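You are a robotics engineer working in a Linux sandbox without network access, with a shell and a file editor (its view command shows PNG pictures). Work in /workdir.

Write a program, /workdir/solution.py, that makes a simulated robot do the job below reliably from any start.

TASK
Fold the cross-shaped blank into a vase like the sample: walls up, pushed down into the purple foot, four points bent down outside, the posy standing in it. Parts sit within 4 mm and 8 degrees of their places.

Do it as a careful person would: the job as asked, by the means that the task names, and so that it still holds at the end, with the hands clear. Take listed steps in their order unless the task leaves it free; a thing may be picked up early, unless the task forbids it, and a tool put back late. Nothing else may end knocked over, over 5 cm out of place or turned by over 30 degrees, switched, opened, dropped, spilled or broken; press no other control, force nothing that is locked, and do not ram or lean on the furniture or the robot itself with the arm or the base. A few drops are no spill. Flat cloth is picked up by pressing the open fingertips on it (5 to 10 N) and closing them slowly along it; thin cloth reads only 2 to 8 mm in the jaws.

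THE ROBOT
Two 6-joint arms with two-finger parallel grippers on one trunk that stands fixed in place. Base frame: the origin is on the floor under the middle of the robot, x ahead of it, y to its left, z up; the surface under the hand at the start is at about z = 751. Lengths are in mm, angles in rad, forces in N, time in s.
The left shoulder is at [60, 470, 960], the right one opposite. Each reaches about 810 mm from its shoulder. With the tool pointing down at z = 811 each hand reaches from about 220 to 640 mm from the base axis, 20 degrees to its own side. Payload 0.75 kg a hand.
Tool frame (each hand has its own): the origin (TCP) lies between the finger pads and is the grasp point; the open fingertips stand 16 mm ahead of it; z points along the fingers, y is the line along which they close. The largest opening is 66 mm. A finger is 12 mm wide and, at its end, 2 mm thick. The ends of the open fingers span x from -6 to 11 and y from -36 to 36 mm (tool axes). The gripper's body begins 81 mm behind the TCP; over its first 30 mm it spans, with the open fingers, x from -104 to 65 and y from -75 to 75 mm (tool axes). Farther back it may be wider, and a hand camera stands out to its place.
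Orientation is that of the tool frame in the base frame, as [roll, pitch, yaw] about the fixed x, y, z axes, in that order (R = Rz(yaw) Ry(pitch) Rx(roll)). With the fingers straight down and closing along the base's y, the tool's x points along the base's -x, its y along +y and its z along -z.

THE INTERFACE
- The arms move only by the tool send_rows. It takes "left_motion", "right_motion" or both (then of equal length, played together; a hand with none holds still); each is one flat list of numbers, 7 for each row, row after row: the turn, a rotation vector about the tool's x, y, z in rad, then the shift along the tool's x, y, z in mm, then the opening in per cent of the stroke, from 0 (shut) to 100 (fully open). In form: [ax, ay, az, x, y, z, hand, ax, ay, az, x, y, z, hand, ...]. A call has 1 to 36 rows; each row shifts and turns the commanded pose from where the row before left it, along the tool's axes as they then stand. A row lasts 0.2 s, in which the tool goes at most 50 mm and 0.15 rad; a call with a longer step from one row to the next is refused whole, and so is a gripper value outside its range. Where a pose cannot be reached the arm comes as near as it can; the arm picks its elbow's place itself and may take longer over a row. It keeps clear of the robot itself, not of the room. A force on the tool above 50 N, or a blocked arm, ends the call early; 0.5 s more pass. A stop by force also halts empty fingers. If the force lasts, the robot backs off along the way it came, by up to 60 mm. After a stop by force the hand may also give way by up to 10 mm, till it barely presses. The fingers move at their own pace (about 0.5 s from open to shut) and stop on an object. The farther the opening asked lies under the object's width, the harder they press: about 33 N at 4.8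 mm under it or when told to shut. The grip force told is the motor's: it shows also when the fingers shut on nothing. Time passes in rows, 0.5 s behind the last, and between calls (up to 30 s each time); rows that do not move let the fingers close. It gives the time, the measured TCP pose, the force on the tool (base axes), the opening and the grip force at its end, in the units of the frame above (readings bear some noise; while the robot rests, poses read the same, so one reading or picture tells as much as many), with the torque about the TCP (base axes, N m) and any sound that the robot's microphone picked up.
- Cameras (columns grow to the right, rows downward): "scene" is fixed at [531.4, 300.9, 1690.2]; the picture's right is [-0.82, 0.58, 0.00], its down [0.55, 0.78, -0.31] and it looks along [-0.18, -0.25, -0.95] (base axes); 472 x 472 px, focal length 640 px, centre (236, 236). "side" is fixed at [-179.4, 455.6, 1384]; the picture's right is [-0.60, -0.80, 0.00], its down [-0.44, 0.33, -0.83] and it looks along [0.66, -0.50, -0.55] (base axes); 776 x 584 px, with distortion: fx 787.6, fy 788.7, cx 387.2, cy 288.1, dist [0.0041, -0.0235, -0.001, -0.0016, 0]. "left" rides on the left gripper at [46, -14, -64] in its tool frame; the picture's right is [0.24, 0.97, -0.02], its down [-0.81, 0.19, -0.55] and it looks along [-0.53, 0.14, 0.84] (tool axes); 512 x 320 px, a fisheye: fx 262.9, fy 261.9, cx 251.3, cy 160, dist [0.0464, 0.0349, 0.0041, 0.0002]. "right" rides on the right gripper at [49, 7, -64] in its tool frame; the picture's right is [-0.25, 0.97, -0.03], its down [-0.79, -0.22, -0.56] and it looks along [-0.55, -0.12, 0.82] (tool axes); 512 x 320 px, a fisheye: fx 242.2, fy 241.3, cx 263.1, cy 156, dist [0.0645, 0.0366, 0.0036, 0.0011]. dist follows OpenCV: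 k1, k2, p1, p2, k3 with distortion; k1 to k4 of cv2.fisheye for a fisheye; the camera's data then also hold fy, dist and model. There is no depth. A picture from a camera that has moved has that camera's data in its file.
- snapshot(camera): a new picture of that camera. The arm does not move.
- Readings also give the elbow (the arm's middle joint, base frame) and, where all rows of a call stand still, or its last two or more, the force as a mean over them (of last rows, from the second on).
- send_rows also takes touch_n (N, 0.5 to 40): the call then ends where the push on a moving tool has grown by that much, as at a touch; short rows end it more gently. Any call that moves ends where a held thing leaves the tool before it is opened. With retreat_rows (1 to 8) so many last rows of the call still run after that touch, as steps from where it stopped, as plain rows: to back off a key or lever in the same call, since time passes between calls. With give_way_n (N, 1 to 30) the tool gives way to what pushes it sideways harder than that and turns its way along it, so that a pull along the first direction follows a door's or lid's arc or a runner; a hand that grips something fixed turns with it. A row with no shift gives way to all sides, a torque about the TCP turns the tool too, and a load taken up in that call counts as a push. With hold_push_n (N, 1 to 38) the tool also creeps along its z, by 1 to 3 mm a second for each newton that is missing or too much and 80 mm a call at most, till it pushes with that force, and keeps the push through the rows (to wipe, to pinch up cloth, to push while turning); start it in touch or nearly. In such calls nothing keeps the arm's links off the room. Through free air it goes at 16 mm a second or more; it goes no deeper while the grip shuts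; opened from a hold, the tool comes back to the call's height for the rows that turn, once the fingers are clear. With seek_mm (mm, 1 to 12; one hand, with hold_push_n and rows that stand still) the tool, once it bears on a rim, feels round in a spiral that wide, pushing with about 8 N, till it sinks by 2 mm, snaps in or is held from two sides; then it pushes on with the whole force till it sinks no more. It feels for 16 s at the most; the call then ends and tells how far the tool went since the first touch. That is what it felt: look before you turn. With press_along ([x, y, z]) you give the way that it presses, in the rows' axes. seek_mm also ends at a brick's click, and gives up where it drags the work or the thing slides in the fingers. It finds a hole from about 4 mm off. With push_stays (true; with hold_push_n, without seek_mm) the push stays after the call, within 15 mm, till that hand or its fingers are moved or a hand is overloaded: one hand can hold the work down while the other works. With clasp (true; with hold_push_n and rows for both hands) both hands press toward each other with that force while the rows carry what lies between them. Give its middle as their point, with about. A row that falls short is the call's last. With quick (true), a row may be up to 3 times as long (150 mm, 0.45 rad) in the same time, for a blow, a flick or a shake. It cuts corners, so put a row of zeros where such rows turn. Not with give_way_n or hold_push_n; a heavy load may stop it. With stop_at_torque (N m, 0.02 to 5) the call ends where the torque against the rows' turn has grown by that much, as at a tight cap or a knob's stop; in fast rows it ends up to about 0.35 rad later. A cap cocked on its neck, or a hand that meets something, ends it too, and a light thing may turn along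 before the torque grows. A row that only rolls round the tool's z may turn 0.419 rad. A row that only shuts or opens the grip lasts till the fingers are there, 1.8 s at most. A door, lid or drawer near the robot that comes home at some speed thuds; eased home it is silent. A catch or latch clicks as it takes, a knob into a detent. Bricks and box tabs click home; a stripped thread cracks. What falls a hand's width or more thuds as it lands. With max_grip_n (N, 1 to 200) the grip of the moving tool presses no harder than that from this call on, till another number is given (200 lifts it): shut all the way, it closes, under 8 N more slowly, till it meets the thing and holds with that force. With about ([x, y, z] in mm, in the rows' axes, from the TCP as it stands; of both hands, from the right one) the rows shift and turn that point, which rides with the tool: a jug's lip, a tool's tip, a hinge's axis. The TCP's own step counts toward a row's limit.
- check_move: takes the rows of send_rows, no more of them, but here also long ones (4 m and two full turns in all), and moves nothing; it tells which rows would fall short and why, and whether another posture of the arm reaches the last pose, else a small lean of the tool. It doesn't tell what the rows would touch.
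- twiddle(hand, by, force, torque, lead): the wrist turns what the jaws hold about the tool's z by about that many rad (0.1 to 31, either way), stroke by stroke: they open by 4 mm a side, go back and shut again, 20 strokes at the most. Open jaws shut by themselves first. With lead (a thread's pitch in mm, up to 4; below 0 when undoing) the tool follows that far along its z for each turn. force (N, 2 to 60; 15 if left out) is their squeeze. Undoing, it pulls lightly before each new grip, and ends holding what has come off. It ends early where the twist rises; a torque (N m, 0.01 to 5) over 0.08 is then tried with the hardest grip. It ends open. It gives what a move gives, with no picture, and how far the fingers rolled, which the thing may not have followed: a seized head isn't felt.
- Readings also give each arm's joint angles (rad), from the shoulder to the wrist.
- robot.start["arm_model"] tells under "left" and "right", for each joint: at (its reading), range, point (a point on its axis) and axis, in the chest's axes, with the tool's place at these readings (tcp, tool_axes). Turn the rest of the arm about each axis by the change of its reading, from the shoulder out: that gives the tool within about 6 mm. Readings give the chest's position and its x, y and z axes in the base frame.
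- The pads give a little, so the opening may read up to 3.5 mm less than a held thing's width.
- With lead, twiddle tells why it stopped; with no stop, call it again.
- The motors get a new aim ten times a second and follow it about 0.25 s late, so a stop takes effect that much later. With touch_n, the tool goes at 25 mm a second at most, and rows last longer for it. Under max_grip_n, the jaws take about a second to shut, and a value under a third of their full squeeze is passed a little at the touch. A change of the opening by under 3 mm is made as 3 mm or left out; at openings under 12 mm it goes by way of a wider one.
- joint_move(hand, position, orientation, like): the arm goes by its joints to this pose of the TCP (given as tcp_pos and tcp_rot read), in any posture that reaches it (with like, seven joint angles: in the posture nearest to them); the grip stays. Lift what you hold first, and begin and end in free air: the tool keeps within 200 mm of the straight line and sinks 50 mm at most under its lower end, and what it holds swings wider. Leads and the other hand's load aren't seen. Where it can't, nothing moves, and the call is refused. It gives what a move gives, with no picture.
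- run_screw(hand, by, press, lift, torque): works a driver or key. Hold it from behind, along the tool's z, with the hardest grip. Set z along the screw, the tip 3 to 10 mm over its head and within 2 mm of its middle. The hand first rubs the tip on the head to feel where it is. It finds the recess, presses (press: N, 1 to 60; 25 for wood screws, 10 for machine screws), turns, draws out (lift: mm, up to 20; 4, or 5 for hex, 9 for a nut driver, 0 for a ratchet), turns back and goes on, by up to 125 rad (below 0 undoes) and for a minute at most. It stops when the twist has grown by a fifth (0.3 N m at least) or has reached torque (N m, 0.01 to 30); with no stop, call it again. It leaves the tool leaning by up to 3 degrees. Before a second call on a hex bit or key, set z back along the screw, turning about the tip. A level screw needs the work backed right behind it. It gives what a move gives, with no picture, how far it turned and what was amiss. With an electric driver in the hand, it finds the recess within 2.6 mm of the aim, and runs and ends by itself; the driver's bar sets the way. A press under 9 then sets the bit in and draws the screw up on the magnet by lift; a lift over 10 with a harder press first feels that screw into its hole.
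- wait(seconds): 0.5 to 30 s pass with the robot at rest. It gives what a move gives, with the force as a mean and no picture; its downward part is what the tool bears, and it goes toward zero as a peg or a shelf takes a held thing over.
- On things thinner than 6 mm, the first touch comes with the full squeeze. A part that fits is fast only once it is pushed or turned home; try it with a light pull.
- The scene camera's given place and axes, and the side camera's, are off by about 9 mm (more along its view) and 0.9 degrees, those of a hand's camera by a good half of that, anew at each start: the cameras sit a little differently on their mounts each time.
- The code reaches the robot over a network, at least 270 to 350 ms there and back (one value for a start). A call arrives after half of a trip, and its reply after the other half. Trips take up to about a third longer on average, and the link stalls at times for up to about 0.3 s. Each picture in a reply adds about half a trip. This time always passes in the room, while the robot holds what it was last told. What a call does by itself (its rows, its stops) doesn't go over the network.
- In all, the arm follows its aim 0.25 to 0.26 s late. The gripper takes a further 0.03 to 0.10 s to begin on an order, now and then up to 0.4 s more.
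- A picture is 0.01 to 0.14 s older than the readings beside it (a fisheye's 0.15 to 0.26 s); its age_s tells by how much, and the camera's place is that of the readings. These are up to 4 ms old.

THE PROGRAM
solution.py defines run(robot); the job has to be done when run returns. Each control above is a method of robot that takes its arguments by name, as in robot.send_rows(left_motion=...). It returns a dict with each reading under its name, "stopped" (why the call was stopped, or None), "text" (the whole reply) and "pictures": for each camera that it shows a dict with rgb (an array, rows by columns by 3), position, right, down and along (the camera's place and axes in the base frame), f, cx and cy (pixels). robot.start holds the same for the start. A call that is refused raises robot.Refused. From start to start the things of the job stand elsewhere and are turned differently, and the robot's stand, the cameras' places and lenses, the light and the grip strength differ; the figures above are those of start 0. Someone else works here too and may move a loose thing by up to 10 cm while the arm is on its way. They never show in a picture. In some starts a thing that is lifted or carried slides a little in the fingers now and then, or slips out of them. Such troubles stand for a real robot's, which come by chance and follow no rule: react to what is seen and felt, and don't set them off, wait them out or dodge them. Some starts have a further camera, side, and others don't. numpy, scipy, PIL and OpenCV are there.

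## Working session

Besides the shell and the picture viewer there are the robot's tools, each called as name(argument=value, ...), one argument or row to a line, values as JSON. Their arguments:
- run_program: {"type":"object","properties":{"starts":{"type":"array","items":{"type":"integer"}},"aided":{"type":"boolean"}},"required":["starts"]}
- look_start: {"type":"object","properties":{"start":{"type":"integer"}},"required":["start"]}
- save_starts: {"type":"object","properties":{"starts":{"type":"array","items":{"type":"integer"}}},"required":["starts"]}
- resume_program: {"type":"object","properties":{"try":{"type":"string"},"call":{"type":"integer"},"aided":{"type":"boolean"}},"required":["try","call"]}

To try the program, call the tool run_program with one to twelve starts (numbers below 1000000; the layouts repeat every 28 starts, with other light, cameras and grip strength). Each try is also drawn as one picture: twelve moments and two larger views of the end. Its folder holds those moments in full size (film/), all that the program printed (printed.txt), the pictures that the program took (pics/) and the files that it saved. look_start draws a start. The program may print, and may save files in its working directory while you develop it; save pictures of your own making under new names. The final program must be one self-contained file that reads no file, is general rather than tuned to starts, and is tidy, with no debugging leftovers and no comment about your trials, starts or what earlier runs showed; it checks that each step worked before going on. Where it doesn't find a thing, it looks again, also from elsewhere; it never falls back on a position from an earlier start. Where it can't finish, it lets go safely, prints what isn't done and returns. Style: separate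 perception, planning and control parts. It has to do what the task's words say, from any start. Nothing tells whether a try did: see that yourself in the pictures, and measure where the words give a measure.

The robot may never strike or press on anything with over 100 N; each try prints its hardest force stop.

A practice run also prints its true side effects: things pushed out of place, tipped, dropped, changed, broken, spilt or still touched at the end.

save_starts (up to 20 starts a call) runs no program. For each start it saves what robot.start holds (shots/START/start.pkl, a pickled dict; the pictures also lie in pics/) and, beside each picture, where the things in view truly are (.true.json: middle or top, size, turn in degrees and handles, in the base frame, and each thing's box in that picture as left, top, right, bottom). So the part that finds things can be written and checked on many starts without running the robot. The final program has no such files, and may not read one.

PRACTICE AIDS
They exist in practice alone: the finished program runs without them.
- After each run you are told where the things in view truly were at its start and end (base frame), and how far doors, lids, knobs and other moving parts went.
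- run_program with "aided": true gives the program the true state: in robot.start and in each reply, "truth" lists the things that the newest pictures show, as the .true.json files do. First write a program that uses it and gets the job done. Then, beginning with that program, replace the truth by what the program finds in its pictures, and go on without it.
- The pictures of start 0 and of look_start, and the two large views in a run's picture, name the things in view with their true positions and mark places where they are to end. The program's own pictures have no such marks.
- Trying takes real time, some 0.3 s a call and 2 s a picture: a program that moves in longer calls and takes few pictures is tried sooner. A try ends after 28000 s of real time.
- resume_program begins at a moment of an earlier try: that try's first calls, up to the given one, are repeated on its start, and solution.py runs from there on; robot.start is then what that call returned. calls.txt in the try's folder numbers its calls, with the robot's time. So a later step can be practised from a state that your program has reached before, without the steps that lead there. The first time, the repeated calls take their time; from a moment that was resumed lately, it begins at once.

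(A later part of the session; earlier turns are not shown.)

```bash
cd /workdir && cat src/50_plan* src/55_motions*
```

```text
# ======================================================================================
# Planning: free space
# ======================================================================================

Obstacle = namedtuple("Obstacle", "distance margin", defaults=[25])


def block(pose, low, high):
    """Distance function of a box that spans from `low` to `high` in a pose's axes."""
    middle, half = np.add(low, high) / 2, np.subtract(high, low) / 2

    def distance(points):
        beyond = np.abs(unplace(pose, points) - middle) - half
        return length(np.maximum(beyond, 0)) + np.minimum(beyond.max(-1), 0)
    return distance


def column(pose, radius, low, high):
    """Distance function of a cylinder round a pose's z axis."""
    def distance(points):
        local = unplace(pose, points)
        beyond = np.stack([length(local[..., :2]) - radius,
                           np.abs(local[..., 2] - (low + high) / 2) - (high - low) / 2], -1)
        return length(np.maximum(beyond, 0)) + np.minimum(beyond.max(-1), 0)
    return distance


TRUNK = Obstacle(block(ORIGIN, [-500, -900, 0], [160, 900, 870]))
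ALL_THINGS = Obstacle(block(ORIGIN, [0, -900, 0], [900, 900, TABLE_HEIGHT + 225]))


def bulk(thing):
    """Distance functions of a thing's parts."""
    pose = thing.pose()
    if isinstance(thing, Card):
        return [block(compose(pose, frame), [*panel.min(0)[:2], -1], [*panel.max(0)[:2], 1])
                for frame, panel in zip(thing.frames(), thing.corners)]
    if isinstance(thing, Posy):
        return [column(pose, Posy.RADIUS, 0, 95), column(pose, 8, 0, Posy.HEIGHT),
                *(column((thing.world(flower), pose[1]), 19, -17, 15) for flower in Posy.FLOWERS)]
    if isinstance(thing, Sample):
        return [column(pose, 60, 0, 155), column(pose, 10, 0, Sample.HEIGHT)]
    return [column(pose, 43, 0, Foot.HEIGHT)]


def obstacles(scene, *but):
    """Distance functions of all that a hand must keep clear of."""
    def nearest(parts):
        return lambda points: np.min([part(points) for part in parts], axis=0)

    board = scene.board.pose()
    others = block(board, [Board.HALF[0] + 70, -900, -100], [900, 900, 120])
    found = [TRUNK, Obstacle(block(board, [-900, -900, -100], [900, 900, -Board.THICKNESS]), 6),
             Obstacle(block(board, [*-Board.HALF, -100], [*Board.HALF, 0]), 6),
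             Obstacle(column((scene.stand, board[1]), 1.3 * Board.STAND_HALF, -100, -2), 6),
             # Other things stand beyond the board: a place to be shunned, but not forbidden.
             Obstacle(lambda points: np.maximum(20 + others(points) / 5, 8))]
    for thing in (*scene.loose, scene.sample):
        if not thing.position.any():
            found.append(Obstacle(block(board, [-150, -340, 0], [150, 340, Sample.HEIGHT])))
        elif thing not in but:
            found.append(Obstacle(nearest(bulk(thing))))
    return found


def clearances(hindrances, points):
    return np.array([obstacle.distance(points).min() for obstacle in hindrances])


def hand_axes(spin, lean=0.0, toward=0.0):
    """Fingers down with the camera's side at bearing `spin`, leaning to point `toward` a bearing."""
    return turn(lean * heading(toward - QUARTER)) @ tool_axes(-UP, heading(spin - QUARTER))


def rest_posture(side):
    return joint_angles(side, (SHOULDER[side] + [230, 0, 110], hand_axes(np.pi)))


class Space:
    """The free space of one arm among obstacles."""

    def __init__(self, side, hindrances, gap=FULL_GAP):
        self.side, self.hindrances, self.gap = side, hindrances, gap

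    def clearances(self, postures, gaps=None):
        """The least distance from each obstacle over some postures."""
        points = [link_points(self.side, q) for q in postures]
        points += [place(tool_pose(self.side, q), hand_points(gap))
                   for q, gap in zip(postures, gaps or itertools.repeat(self.gap))]
        return clearances(self.hindrances, np.concatenate(points))

    def postures(self, poses, first):
        """Joint angles along poses, or None where one is out of reach or the wrist would flip."""
        path = [first]
        for pose in poses:
            path.append(joint_angles(self.side, pose, path[-1]))
            if joint_room(path[-1]) < 0 or path[-1][4] * np.sign(first[4]) < 0.2:
                return None
        return path[1:]

    def raised(self, q):
        """Postures ever higher above a posture, drawn back toward the shoulder where need be."""
        position, rot = tool_pose(self.side, q)
        path = []
        for rise in (50, 110, 180, 260):
            for back in (0, 25, 50, 90, 140):
                higher = joint_angles(self.side, (position + rise * UP - back * heading(q[0]), rot), q)
                higher[3:] = np.clip(higher, JOINT_MIN, JOINT_MAX)[3:]
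                if joint_room(higher) >= 0:
                    path.append(higher)
                    break
        return path

    def route(self, start, goal):
        """The lowest way between two postures that keeps clear of the obstacles."""
        def leg(a, b):
            key = a.tobytes(), b.tobytes()
            if key not in known:
                known[key] = self.clearances(np.linspace(a, b, int(np.abs(b - a).max() / 0.05) + 2)).min()
            return known[key]

        known = {}
        ups, downs = self.raised(start), self.raised(goal)
        at_start, at_goal = (min(0.8 * self.clearances([q]).min() - 2, 25) for q in (start, goal))
        ways = []
        for i, j in sorted(itertools.product(range(len(ups) + 1), range(len(downs) + 1)), key=sum):
            way = [start] + ups[:i] + downs[:j][::-1] + [goal]
            spare = min(leg(a, b) - min(at_start if n < max(i, 1) else 25, at_goal if n > i - (j == 0) else 25)
                        for n, (a, b) in enumerate(zip(way, way[1:])))
            if spare >= 0:
                return way[1:]
            ways.append((spare, way[1:]))
        spare, way = max(ways, key=lambda entry: entry[0])
        if spare < -12:
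            raise Setback(f"the {self.side} arm finds no free way")
        return way


Plan = namedtuple("Plan", "side posture motion")


def best_plan(motions, hindrances):
    """Of some motions, the one that an arm does with the most room to spare, or None."""
    best, least = None, np.inf
    margins = np.array([obstacle.margin for obstacle in hindrances])
    for motion, side in itertools.product(sorted(motions, key=lambda motion: motion.cost), SIDES):
        space, steps = Space(side, hindrances), motion.steps()
        for first in both_postures(side, steps[0][0]):
            if motion.cost >= least or not space.postures([pose for pose, _ in steps], first):
                continue
            poses, gaps = zip(*in_between(steps, 35))
            path = space.postures(poses, first)
            if not path:
                continue
            cost = (motion.cost + ramp(min(map(joint_room, path)), 0.3, 0) ** 2
                    + ramp(min(abs(q[4]) for q in path), 0.55, 0.2) ** 2)
            if cost < least:
                spare = space.clearances(path, gaps)
                cost += 3 * (ramp(spare, margins, 0) ** 2).sum()
                if cost < least and spare.min() > 2:
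                    best, least = Plan(side, path[0], motion), cost
    return best


def viewpoints(arm, hindrances, target, distances):
    """Free postures from which the hand's camera sees a point just above the fingertips."""
    eye, rot = arm.camera.mount()
    sight, space, found = rot @ unit([0, -0.12, 1]), Space(arm.side, hindrances), []
    leans = [(0, 0)] + [(lean * DEG, toward * DEG) for lean in (25, 50) for toward in range(0, 360, 45)]
    for distance, spin, lean in itertools.product(distances, np.arange(0, 360, 30) * DEG, leans):
        axes = hand_axes(spin, *lean)
        q = joint_angles(arm.side, (target - axes @ (eye + distance * sight), axes))
        if joint_room(q) > 0 and q[4] > 0.4 and (axes @ sight)[2] < -0.5 and space.clearances([q]).min() > 25:
            found.append(q)
    return found


def best_viewpoint(arm, scene, thing, earlier):
    """A posture near the present one that shows a thing freely, and from another side than earlier views."""
    target = thing.world(thing.MIDDLE)
    screens = [part for other in (scene.posy, scene.sample) for part in bulk(other)
               if length((other.position - target)[:2]) > 40]

    def cost(q):
        eye = compose(tool_pose(arm.side, q), arm.camera.mount())[0]
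        way, line = unit(eye - target), np.linspace(target, eye, 10)
        return (np.abs(q - arm.joints()).max() + 4 * abs(way[2] - 0.75)
                + 3 * max([ramp(screen(line).min(), 45, 0) for screen in screens], default=0)
                + 4 * sum(ramp(way @ unit(view.pose()[0] - target), 0.55, 1) for view in earlier))

    return min(viewpoints(arm, obstacles(scene), target, (thing.VIEW_DISTANCE,)), key=cost, default=None)


def most_varied(postures, count):
    """A few postures far from each other, in the order of a short tour from a middling one."""
    weights = np.array([2, 2, 2, 1, 1.3, 0.6])
    postures = np.array(postures)
    chosen = [postures[length((postures - np.median(postures, axis=0)) * weights).argmin()]]
    while len(chosen) < min(count, len(postures)):
        chosen.append(postures[np.min([length((postures - q) * weights) for q in chosen], 0).argmax()])
    tour = [chosen.pop(0)]
    while chosen:
        tour.append(chosen.pop(int(np.argmin([np.abs(q - tour[-1]).max() for q in chosen]))))
    return tour


# ======================================================================================
# Planning: the motions of the job
#
# A motion holds lists of (tool pose, opening) steps, and a cost that ranks it among its like.
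# ======================================================================================

WALL_CREASED, POINT_BENT = 45 * DEG, 95 * DEG

Grasp = namedtuple("Grasp", "pose opening approach force gaps cost")
Grasp.__doc__ = "A tool pose in a thing's axes; how to come to it; the gaps that show it is held."


def fingertips_at(point, axes):
    return point - axes @ FINGERTIP, axes


def wall_hold(roll, skew, up=46.5, aside=0.0):
    """The tool's pose in the axes of a wall that it pinches."""
    return fingertips_at(np.array([up, aside, 0]), rot_z(skew) @ tool_axes([-1, 0, 0], roll * UP))


def wall_grasps(card, owner):
    """Grasps of the blank's raised walls, in the axes of the thing that is carried by them."""
    base = compose(invert(owner.pose()), card.pose())
    walls = [compose(base, frame) for frame, raised, bent in zip(card.frames(), card.walls, card.points)
             if raised > 25 * DEG and bent < 40 * DEG]
    return [Grasp(compose(wall, wall_hold(roll, skew, 46.5 + 12 * abs(skew))), 44, 75, 200, (-1, 2), 2 * abs(skew))
            for wall in walls for roll in (1, -1) for skew in np.array([0, 20, -20, 45, -45]) * DEG]


def rim_grasps():
    holds = [(fingertips_at([31.5, 0, 23], rot_y(-7 * DEG) @ rot_x(lean) @ tool_axes(-UP, [roll, 0, 0])), lean)
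             for roll in (1, -1) for lean in np.array([0, 20, -20, 40, -40]) * DEG]
    return [Grasp(compose((np.zeros(3), rot_z(wall * QUARTER)), hold), 26, 45, 15, (1, 13), abs(lean))
            for hold, lean in holds for wall in range(4)]


def leaf_grasps(leans, across=0.0):
    """Grasps of the posy's leaf above the flowers: by its faces, or (a quarter turn across) by its edges."""
    return [Grasp(backed(fingertips_at(149 * UP, rot_z(across) @ rot_y(lean) @ tool_axes(-UP, [0, roll, 0])), -8),
                  24 + 8 * across, 55, 15 + 10 * abs(lean), (0.8, 17), abs(lean) + 0.3 * across)
            for roll in (1, -1) for lean in np.array(leans) * DEG]


def stump_grasps(posy):
    """Grasps from above of a posy that lies."""
    along = bearing(posy.pose()[1][:, 2])
    holds = [(backed(fingertips_at(posy.world(22 * UP), hand_axes(along + half, lean, along)), -9), lean)
             for half in (0, np.pi) for lean in np.array([0, 15, 30, 45]) * DEG]
    return [Grasp(compose(invert(posy.pose()), hold), FULL_GAP, 60, 20, (38, 50), lean) for hold, lean in holds]


class Carry:
    """Take a thing by a grasp, move it through a list of poses and let go of it."""

    def __init__(self, grasp, path, cost=0.0):
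        self.grasp, self.path, self.cost = grasp, path, grasp.cost + cost

    def steps(self):
        poses = [compose(pose, self.grasp.pose) for pose in self.path]
        poses = [backed(poses[0], self.grasp.approach), *poses, backed(poses[-1], self.grasp.approach)]
        return [(pose, self.grasp.opening) for pose in poses]


def carry_path(scene, thing, goal):
    """Poses of a thing from where it is, straight up, across as low as is free, and down to a goal."""
    start, hindrances = thing.pose(), obstacles(scene, *scene.load(thing))
    hull = unplace(start, np.concatenate([part.world(part.hull()) for part in scene.load(thing)]))
    for height in max(start[0][2], goal[0][2]) + np.arange(12, 220, 8):
        ends = [(shifted(pose, (height - pose[0][2]) * UP), 0) for pose in (start, goal)]
        across = [pose for pose, _ in in_between(ends, 20)]
        points = np.concatenate([place(pose, hull) for pose in across])
        if clearances(hindrances, points).min() >= 8:
            break
    return [start, *across, goal]


def plan_carry(scene, thing, grasps, goals):
    """The best way to bring a thing to one of some (pose, cost) goals."""
    paths = [(carry_path(scene, thing, pose), cost) for pose, cost in goals]
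    motions = [Carry(grasp, *path) for grasp in grasps for path in paths]
    return best_plan(motions, obstacles(scene, *scene.load(thing)))


def upright_goals(position, yaw, twists):
    return [((position, rot_z(yaw + twist)), 0.4 * abs(twist)) for twist in np.array(twists) * DEG]


def plan_foot_move(scene, position):
    """The best way to move the foot; a corner toward the nearer shoulder eases the work on it."""
    shoulder = min(SHOULDER.values(), key=lambda point: apart(point, position))
    twist = np.clip(wrap(bearing(shoulder - position) + 45 * DEG - scene.foot.yaw, QUARTER), -15 * DEG, 15 * DEG)
    grasps = wall_grasps(scene.card, scene.foot) if scene.in_foot(scene.card) else rim_grasps()
    return plan_carry(scene, scene.foot, grasps, upright_goals(position, scene.foot.yaw + twist, [0]))


def plan_standing(scene, position):
    """The best way to take the posy by its leaf and stand it at a position."""
    posy, steep = scene.posy, (-75, -60, -45, 45, 60, 75)
    grasps = leaf_grasps(steep) + leaf_grasps(steep, QUARTER) if posy.lies else leaf_grasps(range(-60, 61, 15))
    return plan_carry(scene, posy, grasps, upright_goals(position, posy.yaw, range(-120, 121, 30)))


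def plan_posy_move(scene, position):
    """The best way to stand the posy at a position; if it lies awkwardly, to lay it down better first."""
    posy, start, plan = scene.posy, scene.posy.pose(), plan_standing(scene, position)
    if plan or not posy.lies:
        return plan
    for bed in free_beds(scene)[:60:2]:
        posy.put(bed)
        handy = plan_standing(scene, position)
        posy.put(start)
        if plan := handy and plan_carry(scene, posy, stump_grasps(posy), [(bed, 0)]):
            break
    return plan


def free_beds(scene):
    """Free poses for the lying posy; first those with its leaf near a shoulder and with room above it."""
    posy, beds = scene.posy, []
    others = [Obstacle(part) for thing in (scene.foot, scene.card, scene.sample) for part in bulk(thing)]
    for spot in scene.floor(posy.position + grid(range(-150, 151, 30), range(-150, 151, 30), [0])):
        for twist in np.arange(-120, 121, 15) * DEG:
            pose = spot + (Posy.RADIUS + 1) * UP, rot_z(twist) @ posy.pose()[1]
            points, hand = place(pose, posy.hull()), place(pose, [210 * UP]) + 100 * UP
            room = min(clearances(others, points).min(), apart(points, scene.stand).min() - 35)
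            if room > 20 and scene.board.margin(spot) > 30 and scene.board.margin(points).min() > -20:
                reach = min(apart(hand[0], point) for point in SHOULDER.values())
                beds.append((max(reach, 520) - 2 * min(clearances(others, hand).min(), 100) + 5 * abs(twist), pose))
    return [pose for _, pose in sorted(beds, key=lambda bed: bed[0])]


class Fold:
    """Pinch a wall, crease it beyond upright on the stand, and turn the blank.

    It is turned by `midway` when the wall is at its `top` angle, and by `twist` in the end.
    """

    def __init__(self, scene, wall, roll, skew, top, midway, twist):
        self.start, self.angle, self.stand = scene.card.pose(), scene.card.walls[wall], scene.stand
        self.wall, self.roll, self.skew, self.top = wall, roll, skew, top
        self.hold = wall_hold(roll, skew)
        self.yaws = scene.card.yaw + np.array([0, midway, twist])
        self.result = self.stand, rot_z(self.yaws[2])
        self.cost = 1.5 * abs(skew) + 0.1 * abs(twist) + 0.8 * abs(midway)

    def reach(self):
        """Steps to where the shutting fingers take the wall; a flat one is reached under."""
        def under(radius, height, pitch):
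            """The lower fingertip at a radius and a height from the blank's middle."""
            slope = rot_z(out + self.skew) @ rot_y(-pitch * DEG)
            tip = self.start[0] + radius * heading(out) + height * UP + FULL_GAP / 2 * slope[:, 2]
            return fingertips_at(tip, slope @ wall_hold(self.roll, 0)[1]), FULL_GAP

        out = self.yaws[0] + self.wall * QUARTER
        if self.angle < 18 * DEG:
            return [under(150, 20, 30), under(145, -15, 28), under(115, -18, 26), under(78, -18, 23), under(76, -6, 15)]
        pinch = compose(compose(self.start, Card.wall_frame(self.wall, max(self.angle, 24 * DEG))), self.hold)
        return [(backed(pinch, 80), 40), (pinch, 40)]

    def refit(self, tool, card):
        """Take the hold on the wall as it is measured; gives how much of the wall is in the fingers."""
        seen = compose(invert(compose(card.pose(), card.frames()[self.wall])), tool)
        up, aside, _ = place(seen, FINGERTIP)
        self.hold = wall_hold(self.roll, bearing(-seen[1][:, 2]), up, aside)
        return Card.WALL - up

    def holding(self, angle, inset, rise, yaw):
        """The step that holds the wall at an angle, with its hinge inside the stand's edge and above it."""
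        base = self.stand + rise * UP - inset * heading(yaw + self.wall * QUARTER), rot_z(yaw)
        return compose(compose(base, Card.wall_frame(self.wall, angle * DEG)), self.hold), 0

    def crease(self):
        first = max(self.angle / DEG, 20)
        return [self.holding(first + share * (self.top - first), 10 * ramp(share, 0, 0.3),
                             2 + 12 * ramp(share, 0.7, 0), np.interp(share, (0.3, 1), self.yaws[:2]))
                for share in np.linspace(0, 1, 8)]

    def ease(self):
        return [self.holding(self.top + (72 - self.top) * ramp(share, 0, 0.7), 10 * ramp(share, 1, 0.5),
                             2 + 5 * ramp(share, 0, 0.5), np.interp(share, (0.2, 1), self.yaws[1:]))
                for share in np.linspace(0.1, 1, 10)]

    def leave(self):
        pose, _ = self.ease()[-1]
        return [(pose, 56), (backed(pose, 80), 56)]

    def steps(self):
        return self.reach() + self.crease() + self.ease() + self.leave()


def handy_bearing(scene):
    """The way that a flat wall should face to be taken: about toward the board's free end."""
    shoulder = min(SHOULDER.values(), key=lambda point: apart(point, scene.stand))
    along = scene.board.yaw + QUARTER
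    free_end = along + np.pi * (heading(along) @ (scene.stand - scene.board.position) < 0)
    in_reach = bearing(shoulder - scene.stand) - np.sign(shoulder[1]) * 48 * DEG
    return free_end + 0.5 * wrap(in_reach - free_end)


def plan_fold(scene, walls):
    """The best way to crease one of some walls that leaves another one handy."""
    facing = wrap(scene.card.yaw + np.arange(4) * QUARTER - handy_bearing(scene))
    motions = []
    for wall, twist in itertools.product(walls, np.arange(-135, 136, 15) * DEG):
        amiss = min((abs(wrap(facing[other] + twist)) for other in walls if other != wall), default=0)
        top = 108 if scene.card.walls[wall] < 30 * DEG else 118
        if abs(facing[wall]) < 100 * DEG and amiss < 50 * DEG:
            for roll, skew, midway in itertools.product((1, -1), (0, 15, -15, 30, -30), (0, 40, -40)):
                motions.append(Fold(scene, wall, roll, skew * DEG, top, midway * DEG, twist))
                motions[-1].cost += 8 * amiss ** 2
    return best_plan(motions, obstacles(scene, scene.card))


def plan_return_to_stand(scene, walls):
    """The best way to put the blank on its stand with one of some walls handy."""
    goals = [goal for wall in walls
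             for goal in upright_goals(scene.stand + UP, handy_bearing(scene) - wall * QUARTER, [0, 15, -15])]
    return plan_carry(scene, scene.card, wall_grasps(scene.card, scene.card), goals)


def plan_setting(scene):
    """The best way to set the creased blank into the mouth of the foot."""
    yaw = scene.card.yaw + wrap(scene.foot.yaw - scene.card.yaw, QUARTER)
    goals = upright_goals(scene.foot.position + 31 * UP, yaw, [0, 90, -90])
    return plan_carry(scene, scene.card, wall_grasps(scene.card, scene.card), goals)


class Press:
    """Push the blank's base down to its seat in the foot with shut fingers."""

    def __init__(self, scene, spin):
        def at(height):
            return fingertips_at(scene.foot.position + height * UP, hand_axes(spin))

        base = scene.height_in_foot(scene.card)
        self.above, self.near, self.bottom = at(base + 120), at(base + 6), at(Foot.SEAT + 1)
        self.cost = 0.0

    def steps(self):
        return [(self.above, 0), (self.bottom, 0)]


def plan_press(scene):
    motions = [Press(scene, scene.foot.yaw + k * QUARTER) for k in range(4)]
    return best_plan(motions, obstacles(scene, scene.card, scene.foot))


class Bend:
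    """Spread a point outward while the other finger braces the far wall, then pinch it to its wall."""

    def __init__(self, card, wall, roll, slant, lean):
        crease = place(compose(card.pose(), card.frames()[4 + wall]), np.zeros(3))
        out = card.yaw + wall * QUARTER

        def at(beyond, above, gap, tilt=0):
            """The outer fingertip so far beyond and above the crease."""
            axes = hand_axes(out + roll * QUARTER, tilt * DEG, out) @ rot_y(lean)
            tip = crease + beyond * heading(out) + above * UP + 23 * lean * heading(out + roll * QUARTER)
            return fingertips_at(tip - roll * gap / 2 * axes[:, 1], axes), gap

        self.enter = [at(-22, 50, 14), at(-22, 4, 14, slant)]
        self.spread = [at(-9, slant / 2, 40, slant), at(-4, slant / 2 + 1, 50, slant), at(13, slant / 2 + 3, 66, slant)]
        self.wrap = [at(14, -3, 66, 4), at(14, -4, 22), at(13, -12, 19), at(9, -20, 14), at(5, -20, 14)]
        self.leave = [at(13, -20, 30), at(24, -20, 50), at(39, -18, 66), at(39, 50, 66)]
        self.wall, self.cost = wall, 0.3 * (16 - slant) + 4 * abs(lean)

    def steps(self):
        return self.enter + self.spread + self.wrap + self.leave


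def plan_bend(scene, walls):
    motions = [Bend(scene.card, *way) for way in itertools.product(walls, (1, -1), (16, 10), (0, 15 * DEG, -15 * DEG))]
    return best_plan(motions, obstacles(scene, scene.card, scene.foot))


def plan_layout(scene):
    """Places for the foot and the posy with room to work, as near as can be to where they are."""
    def choices(thing):
        spots = scene.board.world(grid(np.arange(-64, 65, 8), np.arange(-248, 249, 8), [0]))
        spots = np.vstack([thing.position, spots])
        way = length(spots - thing.position)
        return spots, (0.05 * way + 12 * (way > 0)) / (5 if seated else 1)

    def short(spots, other, wanted):
        return np.maximum(wanted - apart(spots, other), 0)

    def beyond(spots, other, allowed):
        return np.maximum(apart(spots, other) - allowed, 0)

    card, foot, posy = scene.card, scene.foot, scene.posy
    seated = scene.in_foot(card) and scene.height_in_foot(card) < 15
    on_stand = 131 if card.walls.min() < WALL_CREASED else 40 if scene.in_foot(card) else 115
    feet, foot_cost = choices(foot)
    foot_cost += (2 * np.maximum(36 - scene.board.margin(feet), 0) + short(feet, scene.stand, on_stand + 52)
                  + 0.5 * short(feet, scene.sample.position, 175))
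    posies, posy_cost = choices(posy)
    posy_cost += short(posies, scene.stand, on_stand + 38) + short(posies, scene.sample.position, 125)
    foot_cost[1:] += 1e6 * (scene.in_foot(card) and not seated)
    posy_cost[0] += 1e6 * posy.lies
    feet = feet[:, None]
    reach = np.min([beyond(feet, point, 530) + beyond(posies, point, 650) for point in SHOULDER.values()], axis=0)
    in_the_way = np.minimum(short(feet, posy.position, 110), short(posies, foot.position, 110))
    cost = foot_cost[:, None] + posy_cost + reach + in_the_way + 0.7 * short(feet, posies, 165)
    i, j = np.unravel_index(cost.argmin(), cost.shape)
    return feet[i, 0], posies[j]
```

```bash
cd /workdir && cat src/60_skills* src/70_job*
```

```text
# ======================================================================================
# Skills: looking, reaching and carrying
# ======================================================================================

class Worker:
    """Joins perception, planning and control."""

    def __init__(self, robot):
        self.rig = Rig(robot)
        self.scene, self.calibrated = None, False
        self.last_alarm = ORIGIN
        self.chance = np.random.default_rng(0)

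    def hindrances(self):
        return obstacles(self.scene) if self.scene else [TRUNK, ALL_THINGS]

    def swing_to(self, arm, posture):
        if np.abs(posture - arm.joints()).max() > 0.03:
            arm.swing(*Space(arm.side, self.hindrances(), arm.opening).route(arm.joints(), posture))

    def park(self, but=None):
        for arm in self.rig.arms.values():
            if arm is not but:
                self.swing_to(arm, rest_posture(arm.side))

    def travel(self, arm, posture, opening):
        """Bring one arm to a posture in free air, with the other out of the way."""
        self.park(but=arm)
        arm.opening = min(arm.opening, opening)
        self.swing_to(arm, posture)
        if abs(opening - arm.gap) > 3:
            arm.grip(opening)

    def view_from(self, arm, posture):
        self.travel(arm, posture, FULL_GAP)
        return arm.look()

    def tour(self, arm, target, distances, count):
        """Views of about a point from several very different postures, other ones each time."""
        target = target + self.chance.uniform(-15, 15, 3)
        for posture in most_varied(viewpoints(arm, self.hindrances(), target, distances), count):
            yield self.view_from(arm, posture)

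    def half_of_board(self, arm):
        """The middle of the board's half on an arm's side."""
        return min(self.scene.board.world([[0, 100, 30], [0, -100, 30]]),
                   key=lambda point: length(point - SHOULDER[arm.side]))

    def first_views(self):
        """Views in which to seek the board: from the room, and then from high up by the hands."""
        yield from self.rig.overviews()
        for arm in self.rig.arms.values():
            yield from self.tour(arm, np.array([400, SHOULDER[arm.side][1] / 4, TABLE_HEIGHT]), (480,), 3)

    def survey(self):
        """Find all things, and calibrate the cameras and arms on them."""
        self.scene = None
        self.park()
        self.scene = next((scene for scene in map(Scene.begun_from, self.first_views()) if scene), None)
        if not self.scene:
            raise Setback("the board with the blank was not found")
        scene, calibration = self.scene, Calibration(self.scene)
        calibration.add(self.rig.overviews())
        for arm in self.rig.arms.values():
            calibration.add(self.tour(arm, self.half_of_board(arm), (350, 420), 3))
        for thing in (scene.sample, scene.foot, scene.posy):
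            if not scene.locate(thing, calibration.views):
                raise Setback(f"the {thing.NAME} was not found")
        calibration.refine([scene.foot, scene.posy])
        for arm in reversed(self.rig.arms.values()):
            calibration.add(self.tour(arm, self.half_of_board(arm), (200, 270), 4))
            if calibration.count(arm.camera) < 4:
                raise Setback(f"the {arm.side} arm could not be calibrated")
        calibration.refine([])
        self.calibrated = True

    def note_changes(self, views, *but):
        """Follow up any loose thing that views no longer show in its place."""
        for thing in self.scene.loose:
            if thing not in but and not self.scene.unmoved(thing, views):
                self.scene.doubt(thing)
                self.scene.locate(thing, views)

    def close_views(self, thing, count):
        """Views of a thing by the arm that is at work, or else by the other."""
        views = []
        for arm in sorted(self.rig.arms.values(), key=lambda arm: length(arm.pose()[0] - thing.position)):
            while len(views) < count:
                posture = best_viewpoint(arm, self.scene, thing, views)
                if posture is None:
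                    break
                views.append(self.view_from(arm, posture))
        return views

    def seek(self, thing):
        """Look for a thing all over the table."""
        self.park()
        views = self.rig.overviews()
        for arm in self.rig.arms.values():
            views += self.tour(arm, self.half_of_board(arm), (350, 420), 3)
        self.note_changes(views, thing)
        if not self.scene.locate(thing, views):
            raise Setback(f"the {thing.NAME} was not found")

    def inspect(self, thing):
        """Measure a thing, and what forms one piece with it, from close by."""
        scene, things, expected = self.scene, self.scene.together(thing), thing.position
        views = self.close_views(things[-1], 2) + self.rig.overviews()
        lost = [part for part in things if not scene.locate(part, views)]
        self.note_changes(views, *things)
        if lost:
            self.seek(lost[0])
        if length(thing.position - expected) < (10 if lost else 50):
            for part in things:
                scene.doubtful.pop(part, None)

    def refresh(self):
        """Make sure of where all things are."""
        for _ in range(8):
            if not self.scene.doubtful:
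                return
            self.inspect(next(iter(self.scene.doubtful)))
        raise Setback("the things could not be measured")

    def approach(self, plan, thing):
        """Go to the start of a motion on a thing, and make sure that the thing is still there."""
        if not plan:
            raise Setback(f"neither arm has a free way to the {thing.NAME}")
        arm, (pose, opening) = self.rig.arms[plan.side], plan.motion.steps()[0]
        self.travel(arm, plan.posture, opening)
        arm.settle(pose, 2)
        views = [arm.look(), *self.rig.overviews()]
        self.note_changes(views, *self.scene.together(thing))
        if not self.scene.unmoved(thing, views) and pose_distance(thing.pose(), self.last_alarm, 30) > 3:
            self.last_alarm = thing.pose()
            self.note_changes(views)
        if self.scene.doubtful:
            raise Setback("something was moved")
        self.scene.doubt(thing)
        return arm, plan.motion

    def carry(self, plan, thing, into=None):
        """Pick a thing up and set it down at the end of its planned path, which may lie in another thing."""
        arm, carry = self.approach(plan, thing)
        grasp, way = carry.grasp, [(pose, 0) for pose, _ in carry.steps()[1:-2]]
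        arm.move(way[0][0], 40)
        arm.grip(0, grasp.force, rows=7)
        if not grasp.gaps[0] <= arm.gap <= grasp.gaps[1]:
            raise Setback(f"the fingers missed the {thing.NAME}")
        arm.follow(way[1:], 70)
        down = self.aim(arm, thing, carry, into)
        if down:
            arm.move(shifted(down, carry.path[-2][0] - carry.path[-1][0]), 30)
            arm.follow([(down, 0)], 30)
        else:
            arm.follow(way[::-1], 50)
        self.scene.move(thing, carry.path[-1 if down else 0])
        arm.grip(grasp.opening, 200)
        arm.follow([(backed(arm.pose(), grasp.approach), grasp.opening)], 50)

    def see_held(self, arm, thing, hold):
        """Measure a thing that should be in the hand with the tool at `hold`; tells whether it is there."""
        scene, views = self.scene, [arm.look(), *self.rig.overviews()]
        scene.move(thing, compose(arm.pose(), invert(hold)))
        held = scene.locate(thing, views, anywhere=False) or scene.unmoved(thing, views)
        self.note_changes(views, *scene.load(thing))
        return held

    def aim(self, arm, thing, carry, into):
        """The tool pose that sets a held thing down, as it now sits in the hand; None if its goal has gone."""
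        scene, goal = self.scene, carry.path[-1]
        if not self.see_held(arm, thing, carry.grasp.pose):
            return None
        crowding = [other for other in scene.doubtful if other is not thing and apart(other.position, goal[0]) < 90]
        if into in scene.doubtful or crowding:
            return None
        return compose(goal, compose(invert(thing.pose()), arm.pose()))

    def withdraw(self):
        """Let go, draw the hands back from whatever they touch, and park the arms."""
        for arm in self.rig.arms.values():
            if self.calibrated and arm.pose()[0][2] < self.scene.board.position[2] + 270:
                arm.grip(max(arm.opening, min(arm.gap + 14, FULL_GAP)), 200)
                arm.back_off(80)
        if self.calibrated:
            self.note_changes(self.rig.overviews())
        self.park()


# ======================================================================================
# The job: each stage has a check on what was measured, and an action toward it
# ======================================================================================

def flat_walls(scene):
    return list(np.flatnonzero(scene.card.walls < WALL_CREASED))


def upright_points(scene):
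    return list(np.flatnonzero(scene.card.points < POINT_BENT))


def has_room(scene):
    if scene.in_foot(scene.posy):
        return True
    if is_seated(scene) and all(plan_bend(scene, [wall]) for wall in upright_points(scene)):
        return True
    foot_place, posy_place = plan_layout(scene)
    return apart(foot_place, scene.foot.position) + apart(posy_place, scene.posy.position) == 0


def is_set(scene):
    card, foot = scene.card, scene.foot
    return (scene.in_foot(card) and apart(card.position, foot.position) < 7 and card.lean < 15 * DEG
            and abs(wrap(card.yaw - foot.yaw, QUARTER)) < 10 * DEG)


def is_seated(scene):
    card = scene.card
    slack = 5 if card.points.max() > POINT_BENT else 3
    return is_set(scene) and scene.height_in_foot(card) < Foot.SEAT + slack and card.lean < 5 * DEG


def is_planted(scene):
    posy = scene.posy
    return (scene.in_foot(posy) and scene.height_in_foot(posy) < Foot.SEAT + 4
            and apart(posy.world(150 * UP), scene.foot.position) < 12)


def make_room(worker):
    """Move the foot to where it stands firm and within reach, or the posy clear of the work."""
    scene, foot, posy = worker.scene, worker.scene.foot, worker.scene.posy
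    foot_place, posy_place = plan_layout(scene)
    moves = [(apart(foot_place, posy.position), foot, foot_place, plan_foot_move),
             (apart(posy_place, foot.position), posy, posy_place, plan_posy_move)]
    for room, thing, position, planner in sorted(moves, key=lambda move: -move[0]):
        plan = room > 80 and apart(position, thing.position) > 0 and planner(scene, position)
        if plan:
            return worker.carry(plan, thing)
    raise Setback("no room could be made")


def raise_wall(worker):
    """Crease one wall so far that it stays up when it is let go."""
    scene, card = worker.scene, worker.scene.card
    plan = apart(card.position, scene.stand) < 35 and card.lean < 5 * DEG and plan_fold(scene, flat_walls(scene))
    if not plan:
        return worker.carry(plan_return_to_stand(scene, flat_walls(scene)), card)
    arm, fold = worker.approach(plan, card)
    arm.follow(fold.reach()[1:], 50, learn=True)
    arm.grip(0, 200)
    held = worker.see_held(arm, card, compose(card.frames()[fold.wall], fold.hold))
    scene.doubt(card, [fold.wall])
    if not held or fold.refit(arm.pose(), card) < 10:
        raise Setback("the wall is not well in the fingers")
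    arm.follow(fold.crease(), 80)
    card.bend(fold.wall, 60 * DEG)
    worker.rig.call("wait", seconds=8)
    arm.follow(fold.ease(), 100, learn=True)
    card.put(fold.result)
    arm.grip(fold.leave()[0][1])
    arm.follow(fold.leave()[1:])


def set_in_foot(worker):
    worker.carry(plan_setting(worker.scene), worker.scene.card, into=worker.scene.foot)


def push_down(worker):
    """Press the base into the foot, whose rim brings the walls upright."""
    scene, card = worker.scene, worker.scene.card
    arm, press = worker.approach(plan_press(scene), card)
    scene.doubt(card, range(8))
    arm.move(press.near)
    arm.sink(press.bottom, 15)
    card.put((scene.foot.position + Foot.SEAT * UP, rot_z(card.yaw)))
    card.bend(range(4), 88 * DEG)
    arm.follow([(press.above, 0)])


def bend_point(worker):
    """Bend one point down outside and hold it flat until its crease has set."""
    scene, card = worker.scene, worker.scene.card
    arm, bend = worker.approach(plan_bend(scene, upright_points(scene)), card)
    scene.doubt(card, [4 + bend.wall, 4 + (bend.wall + 2) % 4])
    arm.move(bend.enter[-1][0], tolerance=1.0)
    arm.follow(bend.spread, 5)
    arm.follow(bend.wrap, 15)
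    arm.grip(0, 200)
    worker.rig.call("wait", seconds=18)
    card.bend(4 + bend.wall, 107 * DEG)
    arm.grip(bend.leave[0][1])
    arm.follow(bend.leave[1:], 25)


def plant_posy(worker):
    scene = worker.scene
    seat = np.array([*(scene.card.position + scene.foot.position)[:2] / 2, scene.foot.position[2] + Foot.SEAT - 1])
    worker.carry(plan_posy_move(scene, seat), scene.posy, into=scene.foot)


Stage = namedtuple("Stage", "result done action tries")
PREPARATION = Stage("room to work", has_room, make_room, 9)
STAGES = (Stage("walls up", lambda scene: not flat_walls(scene), raise_wall, 14),
          Stage("blank set in the foot", is_set, set_in_foot, 6),
          Stage("blank pushed down", is_seated, push_down, 7),
          Stage("four points bent down", lambda scene: not upright_points(scene), bend_point, 10),
          Stage("posy standing in the vase", is_planted, plant_posy, 5))


def next_stage(scene, tried):
    """The first stage that is not done and still has tries; none that needs a blank in the foot without it."""
    for stage in (PREPARATION, *STAGES):
        if not stage.done(scene):
            if tried.count(stage) < stage.tries:
                return stage
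            if stage is not PREPARATION and not is_set(scene):
                break
    return None


def work(worker):
    """Measure, act toward the next stage, and recover from setbacks, until nothing is left to try."""
    tried, setbacks_in_a_row = [], 0
    while setbacks_in_a_row < 5:
        try:
            if not worker.calibrated:
                worker.survey()
            worker.refresh()
            while stage := next_stage(worker.scene, tried):
                tried.append(stage)
                setbacks_in_a_row = 0
                stage.action(worker)
                worker.refresh()
            return
        except Setback as setback:
            print(f"Setback: {setback}.")
            setbacks_in_a_row += 1
            with contextlib.suppress(Setback):
                worker.withdraw()


def run(robot):
    worker = Worker(robot)
    work(worker)
    with contextlib.suppress(Setback):
        worker.park()
    missing = [stage.result for stage in STAGES if not (worker.calibrated and stage.done(worker.scene))]
    print("Not done: " + "; ".join(missing) + "." if missing else "The vase is finished.")
```

```bash
cd /workdir && cat dev/full.py ed.py nn.sh tr.py mkres.py; ls dev runs | head -120
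```

```text
job_run = _job_run
NAMES = {'blank': 'blossom vase blank', 'foot': 'purple vase foot', 'posy': 'paper posy', 'sample': 'sample vase', 'board': 'folding board'}
def against_truth(thing, T):
    t = T.get(NAMES[thing.NAME]); o = f'{thing.NAME} {thing.position.round(1).tolist()} y{thing.yaw / DEG:.0f} t{thing.lean / DEG:.1f}'
    if thing.NAME == 'blank': o += f' b{(thing.bends.value / DEG).round().astype(int).tolist()}'
    if t:
        c = thing.world({'posy': [0, -4.6, 86], 'blank': [0, 0, 0], 'board': [0, 0, 11]}.get(thing.NAME, [0, 0, t['size'][2] / 2]))
        o += f" ERR {(c - t['centre']).round(1).tolist()} y{wrap(thing.yaw - t['yaw'] * DEG, thing.PERIOD if thing.NAME != 'board' else QUARTER) / DEG:.0f} T{t['tilt']}"
        if thing.NAME == 'blank':
            k = round((thing.yaw - t['yaw'] * DEG) / QUARTER); W = np.roll(['right', 'back', 'left', 'front'], -k)
            o += ' B' + str([round(s * T.get(f'blossom vase blank {w} {p}', {'now': 999})['now']) for p, s in (('wall', 1), ('point', -1)) for w in W])
    return o
def spy(cls, name, after, before=None):
    old = getattr(cls, name); static = isinstance(cls.__dict__[name], staticmethod)
    def new(*a, **k):
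        if before: before(*a, **k)
        r = old(*a, **k); after(r, *a, **k); return r
    setattr(cls, name, staticmethod(new) if static else new)
def experiment(R):
    import builtins
    R.fits = []
    def state(s): return {t.NAME: [u.value.copy() for u in t.unknowns] for t in (s.board, s.card, s.foot, s.posy, s.sample)} | {'stand': s.stand}
    spy(View, '__init__', lambda r, v, *a, **k: setattr(v, 'call', len(R.log) - 1))
    spy(Scene, 'locate', lambda r, s, th, views, *a, **k: R.note(f'#{len(R.fits) - 1}', 'loc' if r else 'LOST', f'{s.last.support:.2f}', against_truth(th, R.truth)),
        lambda s, th, views, *a, **k: R.fits.append((state(s), th.NAME, [v.call for v in views], a, k)))
    spy(Scene, 'unmoved', lambda r, th, views: r or R.note('MOVED', against_truth(th, R.truth)))
    spy(Calibration, 'add_view', lambda r, c, v: c.last > .7 or R.note('calview', v.camera.name, round(c.last, 2)))
    def cal(r, w):
        R.note('CAL', {s: (np.round(a.camera.joint_error.value, 5).tolist(), np.round(a.camera.error.value, 5).tolist()) for s, a in w.rig.arms.items()} | {c.name: np.round(c.error.value, 5).tolist() for c in w.rig.cameras})
        for t in (w.scene.board, w.scene.card, w.scene.foot, w.scene.posy): R.note('cal', against_truth(t, R.truth))
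    spy(Worker, 'survey', cal)
    spy(Worker, 'approach', lambda r, *a, **k: R.note('AT', r[0].side, type(r[1]).__name__, (r[0].joints() / DEG).round().astype(int).tolist()))
    spy(Arm, 'grip', lambda r, a, o, *x, **k: o or R.note('shut', a.gap, a.rig.reading[a.side + '_grip_force']))
    spy(Arm, 'sink', lambda r, a, p, *x, **k: R.note('sunk', (a.pose()[0] - p[0]).round(1).tolist()))
    spy(Fold, 'refit', lambda r, f, *a: R.note('refit', place(f.hold, FINGERTIP)[:2].round().tolist(), round((bearing(-f.hold[1][:, 2]) - f.skew) / DEG)))
    old = Setback.__init__
    Setback.__init__ = lambda s, m: (old(s, m), R.note('SETBACK', m))[0]
    t0 = time.process_time()
    try: job_run(R)
    finally:
        pickle.dump(R.fits, open('fits.pkl', 'wb')); R.note('cpu', round(time.process_time() - t0))
        if R.truth: R.snapshot(camera='scene'); R.state('END', 'side' if 'side' in R.start['pictures'] else None)
import re
def sub(f,a,b,n=1):
    import glob
    f=glob.glob(f'/workdir/src/{f}*')[0];s=open(f).read()
    assert s.count(a)>=1 and (n!=1 or s.count(a)==1),(f,a[:60],s.count(a));open(f,'w').write(s.replace(a,b))
def between(f,a,b,new):
    import glob
    f=glob.glob(f'/workdir/src/{f}*')[0];s=open(f).read();i=s.index(a);j=s.index(b,i+1) if b else len(s);open(f,'w').write(s[:i]+new+s[j:])
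# compact notes: run from to
bash notes.sh $1 | awk -v a=${2:-0} -v b=${3:-9999} '{n=substr($1,2,length($1)-2)+0; if(n>=a&&n<=b) print}' | sed -E 's/([0-9]{3})\.[0-9]/\1/g; s/ 0 0 0 0\]/]/g; s/ERR /E/; s/y-0 /y0 /g; s/^\[([0-9]+)\]/\1/; s/blank/B/; s/ loc / /' | cut -c1-170
from lib import *
d,p=load(sys.argv[1]);C=eval(re.findall(r'CAL (.*)',open(p+'/notes.txt').read())[-1]) if 'CAL' in open(p+'/notes.txt').read() else None
for i in eval('np.r_['+sys.argv[2]+']'):
    n,k,r=d[i];w=sys.argv[3] if sys.argv[3:] else 'c'
    s=[x for x in SIDES if x+'_motion' in k]
    o=f'{i} {k.get("camera","") or n[:1]}'
    if s:
        s=s[0];m=np.reshape(k[s+'_motion'],(-1,7));q=joint_angles(s,read_pose(r,s),np.delete(r[s+"_joint angles"],2)*JOINT_SIGNS[s]);P=tool_pose(s,q+(C[s][0] if C else 0))
        o+=f'{s[0]}{len(m)} tip{place(P,FINGERTIP).round().astype(int).tolist()} g{r[s+"_finger_gap"]:.0f} {(r["stopped"] or "")[:60]}'
        if 'q' in w: o+=f'q{(q/DEG).round().astype(int).tolist()}'
        if 'F' in w: o+=f'F{np.round(r[s+"_ft_force"]).astype(int).tolist()}'
        if 'x' in w: o+=' '+' '.join(l for l in r['text'].split('\n') if not re.match(r'(left|right)(_| joints allow)|time|chest|Truth|truth',l))[:330]
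    T={t['name']:t for t in (r.get('truth') or [])}
    for c,nm in (('c','blossom vase blank'),('f','purple vase foot'),('p','paper posy'),('s','sample vase')):
        if c in w and nm in T: t=T[nm];o+=f" {c}{[int(x) for x in t['centre']]} y{t['yaw']:.0f} t{t['tilt']}"
    for c,nm in (('w','wall'),('o','point')):
        if c in w: o+=' '+c+str([round(T.get(f'blossom vase blank {x} {nm}',{'now':999})['now']) for x in ('right','back','left','front')])
    print(o.replace(', ',' '))
"""python mkres.py RUN CALL experiment.py : builds solution.py for resume_program; experiment defines trial(W,R)"""
from lib import *
import subprocess
d,p=load(sys.argv[1]);call=int(sys.argv[2]);txt=open(p+'/notes.txt').read();C=eval(re.findall(r'CAL (.*)',txt)[-1]);st=d[0][2]
cmd={s:read_pose(st,s) for s in SIDES};op={s:66 for s in SIDES}
for n,k,r in d[1:call+1]:
    for s in SIDES:
        if s+'_motion' in k:
            for row in np.reshape(k[s+'_motion'],(-1,7)): cmd[s]=compose(cmd[s],(row[3:6],turn(row[:3])));op[s]=float(row[6]*.66)
            if r['stopped'] or 'out of reach' in r['text']: cmd[s]=read_pose(r,s)
F=[f for f in pickle.load(open(p+'/fits.pkl','rb')) if max(f[2])<=call][-1];S={k:[np.array(x).tolist() for x in v] if k!='stand' else v.tolist() for k,v in F[0].items()}
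L=lambda P:[np.array(x).tolist() for x in P]
data=dict(C=C,cmd={s:L(cmd[s]) for s in SIDES},op=op,S=S,mount={s:L(compose(invert(read_pose(st,s)),told_pose(st['pictures'][s]))) for s in SIDES})
open('/tmp/res.py','w').write('DATA='+repr(data)+'''
def job_run(R):
    R.start = dict(R.wait(seconds=0.5)); R.start['pictures'] = {'side': 1} if 'side' in DATA['C'] else {}
    W = Worker(R); A = lambda P: tuple(np.array(x) for x in P)
    for s, a in W.rig.arms.items():
        a.command = A(DATA['cmd'][s]); a.opening = DATA['op'][s]; a.camera.told_mount = A(DATA['mount'][s])
        a.camera.joint_error.value[:], a.camera.error.value[:] = DATA['C'][s]
    for c in W.rig.cameras: c.error.value[:] = DATA['C'][c.name]
    R.note('CAL', DATA['C'])
    S = W.scene = Scene(Board(), Card()); S.stand = np.array(DATA['S']['stand']); W.calibrated = True
    for t in (S.board, S.card, S.foot, S.posy, S.sample): t.restore(DATA['S'][t.NAME])
    trial(W, R)
def tru(R, n='blank'):
    t = R.truth[NAMES[n]]; return np.array(t['centre']), t['yaw'], t['tilt']
def hinges(R, k='wall'): return [round(R.truth[f'blossom vase blank {w} {k}']['now']) for w in ('right', 'back', 'left', 'front')]
''')
subprocess.run(['python','build.py','dev/full.py','/tmp/res.py',sys.argv[3]])
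dev:
E_006_start14.npy
E_006_start22.npy
E_006_start26.npy
aid.py
base.py
cal_006_start14.pkl
cal_006_start22.pkl
cal_006_start26.pkl
e1.py
e2.py
e3.py
e4.py
e5.py
e6.py
e7.py
e8.py
e9.py
full.py
kin.py
rec.py
res.py
x1.py
x2.py

runs:
003_start17
004_start0
006_start14
006_start22
006_start26
007_start0
008_start0
009_start7
010_start7
011_start7
012_start7
013_start7
014_start7
015_start7
016_start7
017_start7
018_start7
019_start7
020_start7
021_start0
021_start27
022_start1
023_start10
023_start11
023_start12
023_start13
023_start16
023_start20
023_start3
023_start4
023_start5
023_start6
023_start8
023_start9
024_start4
025_start5
026_start11
026_start16
026_start20
026_start3
026_start6
026_start8
```

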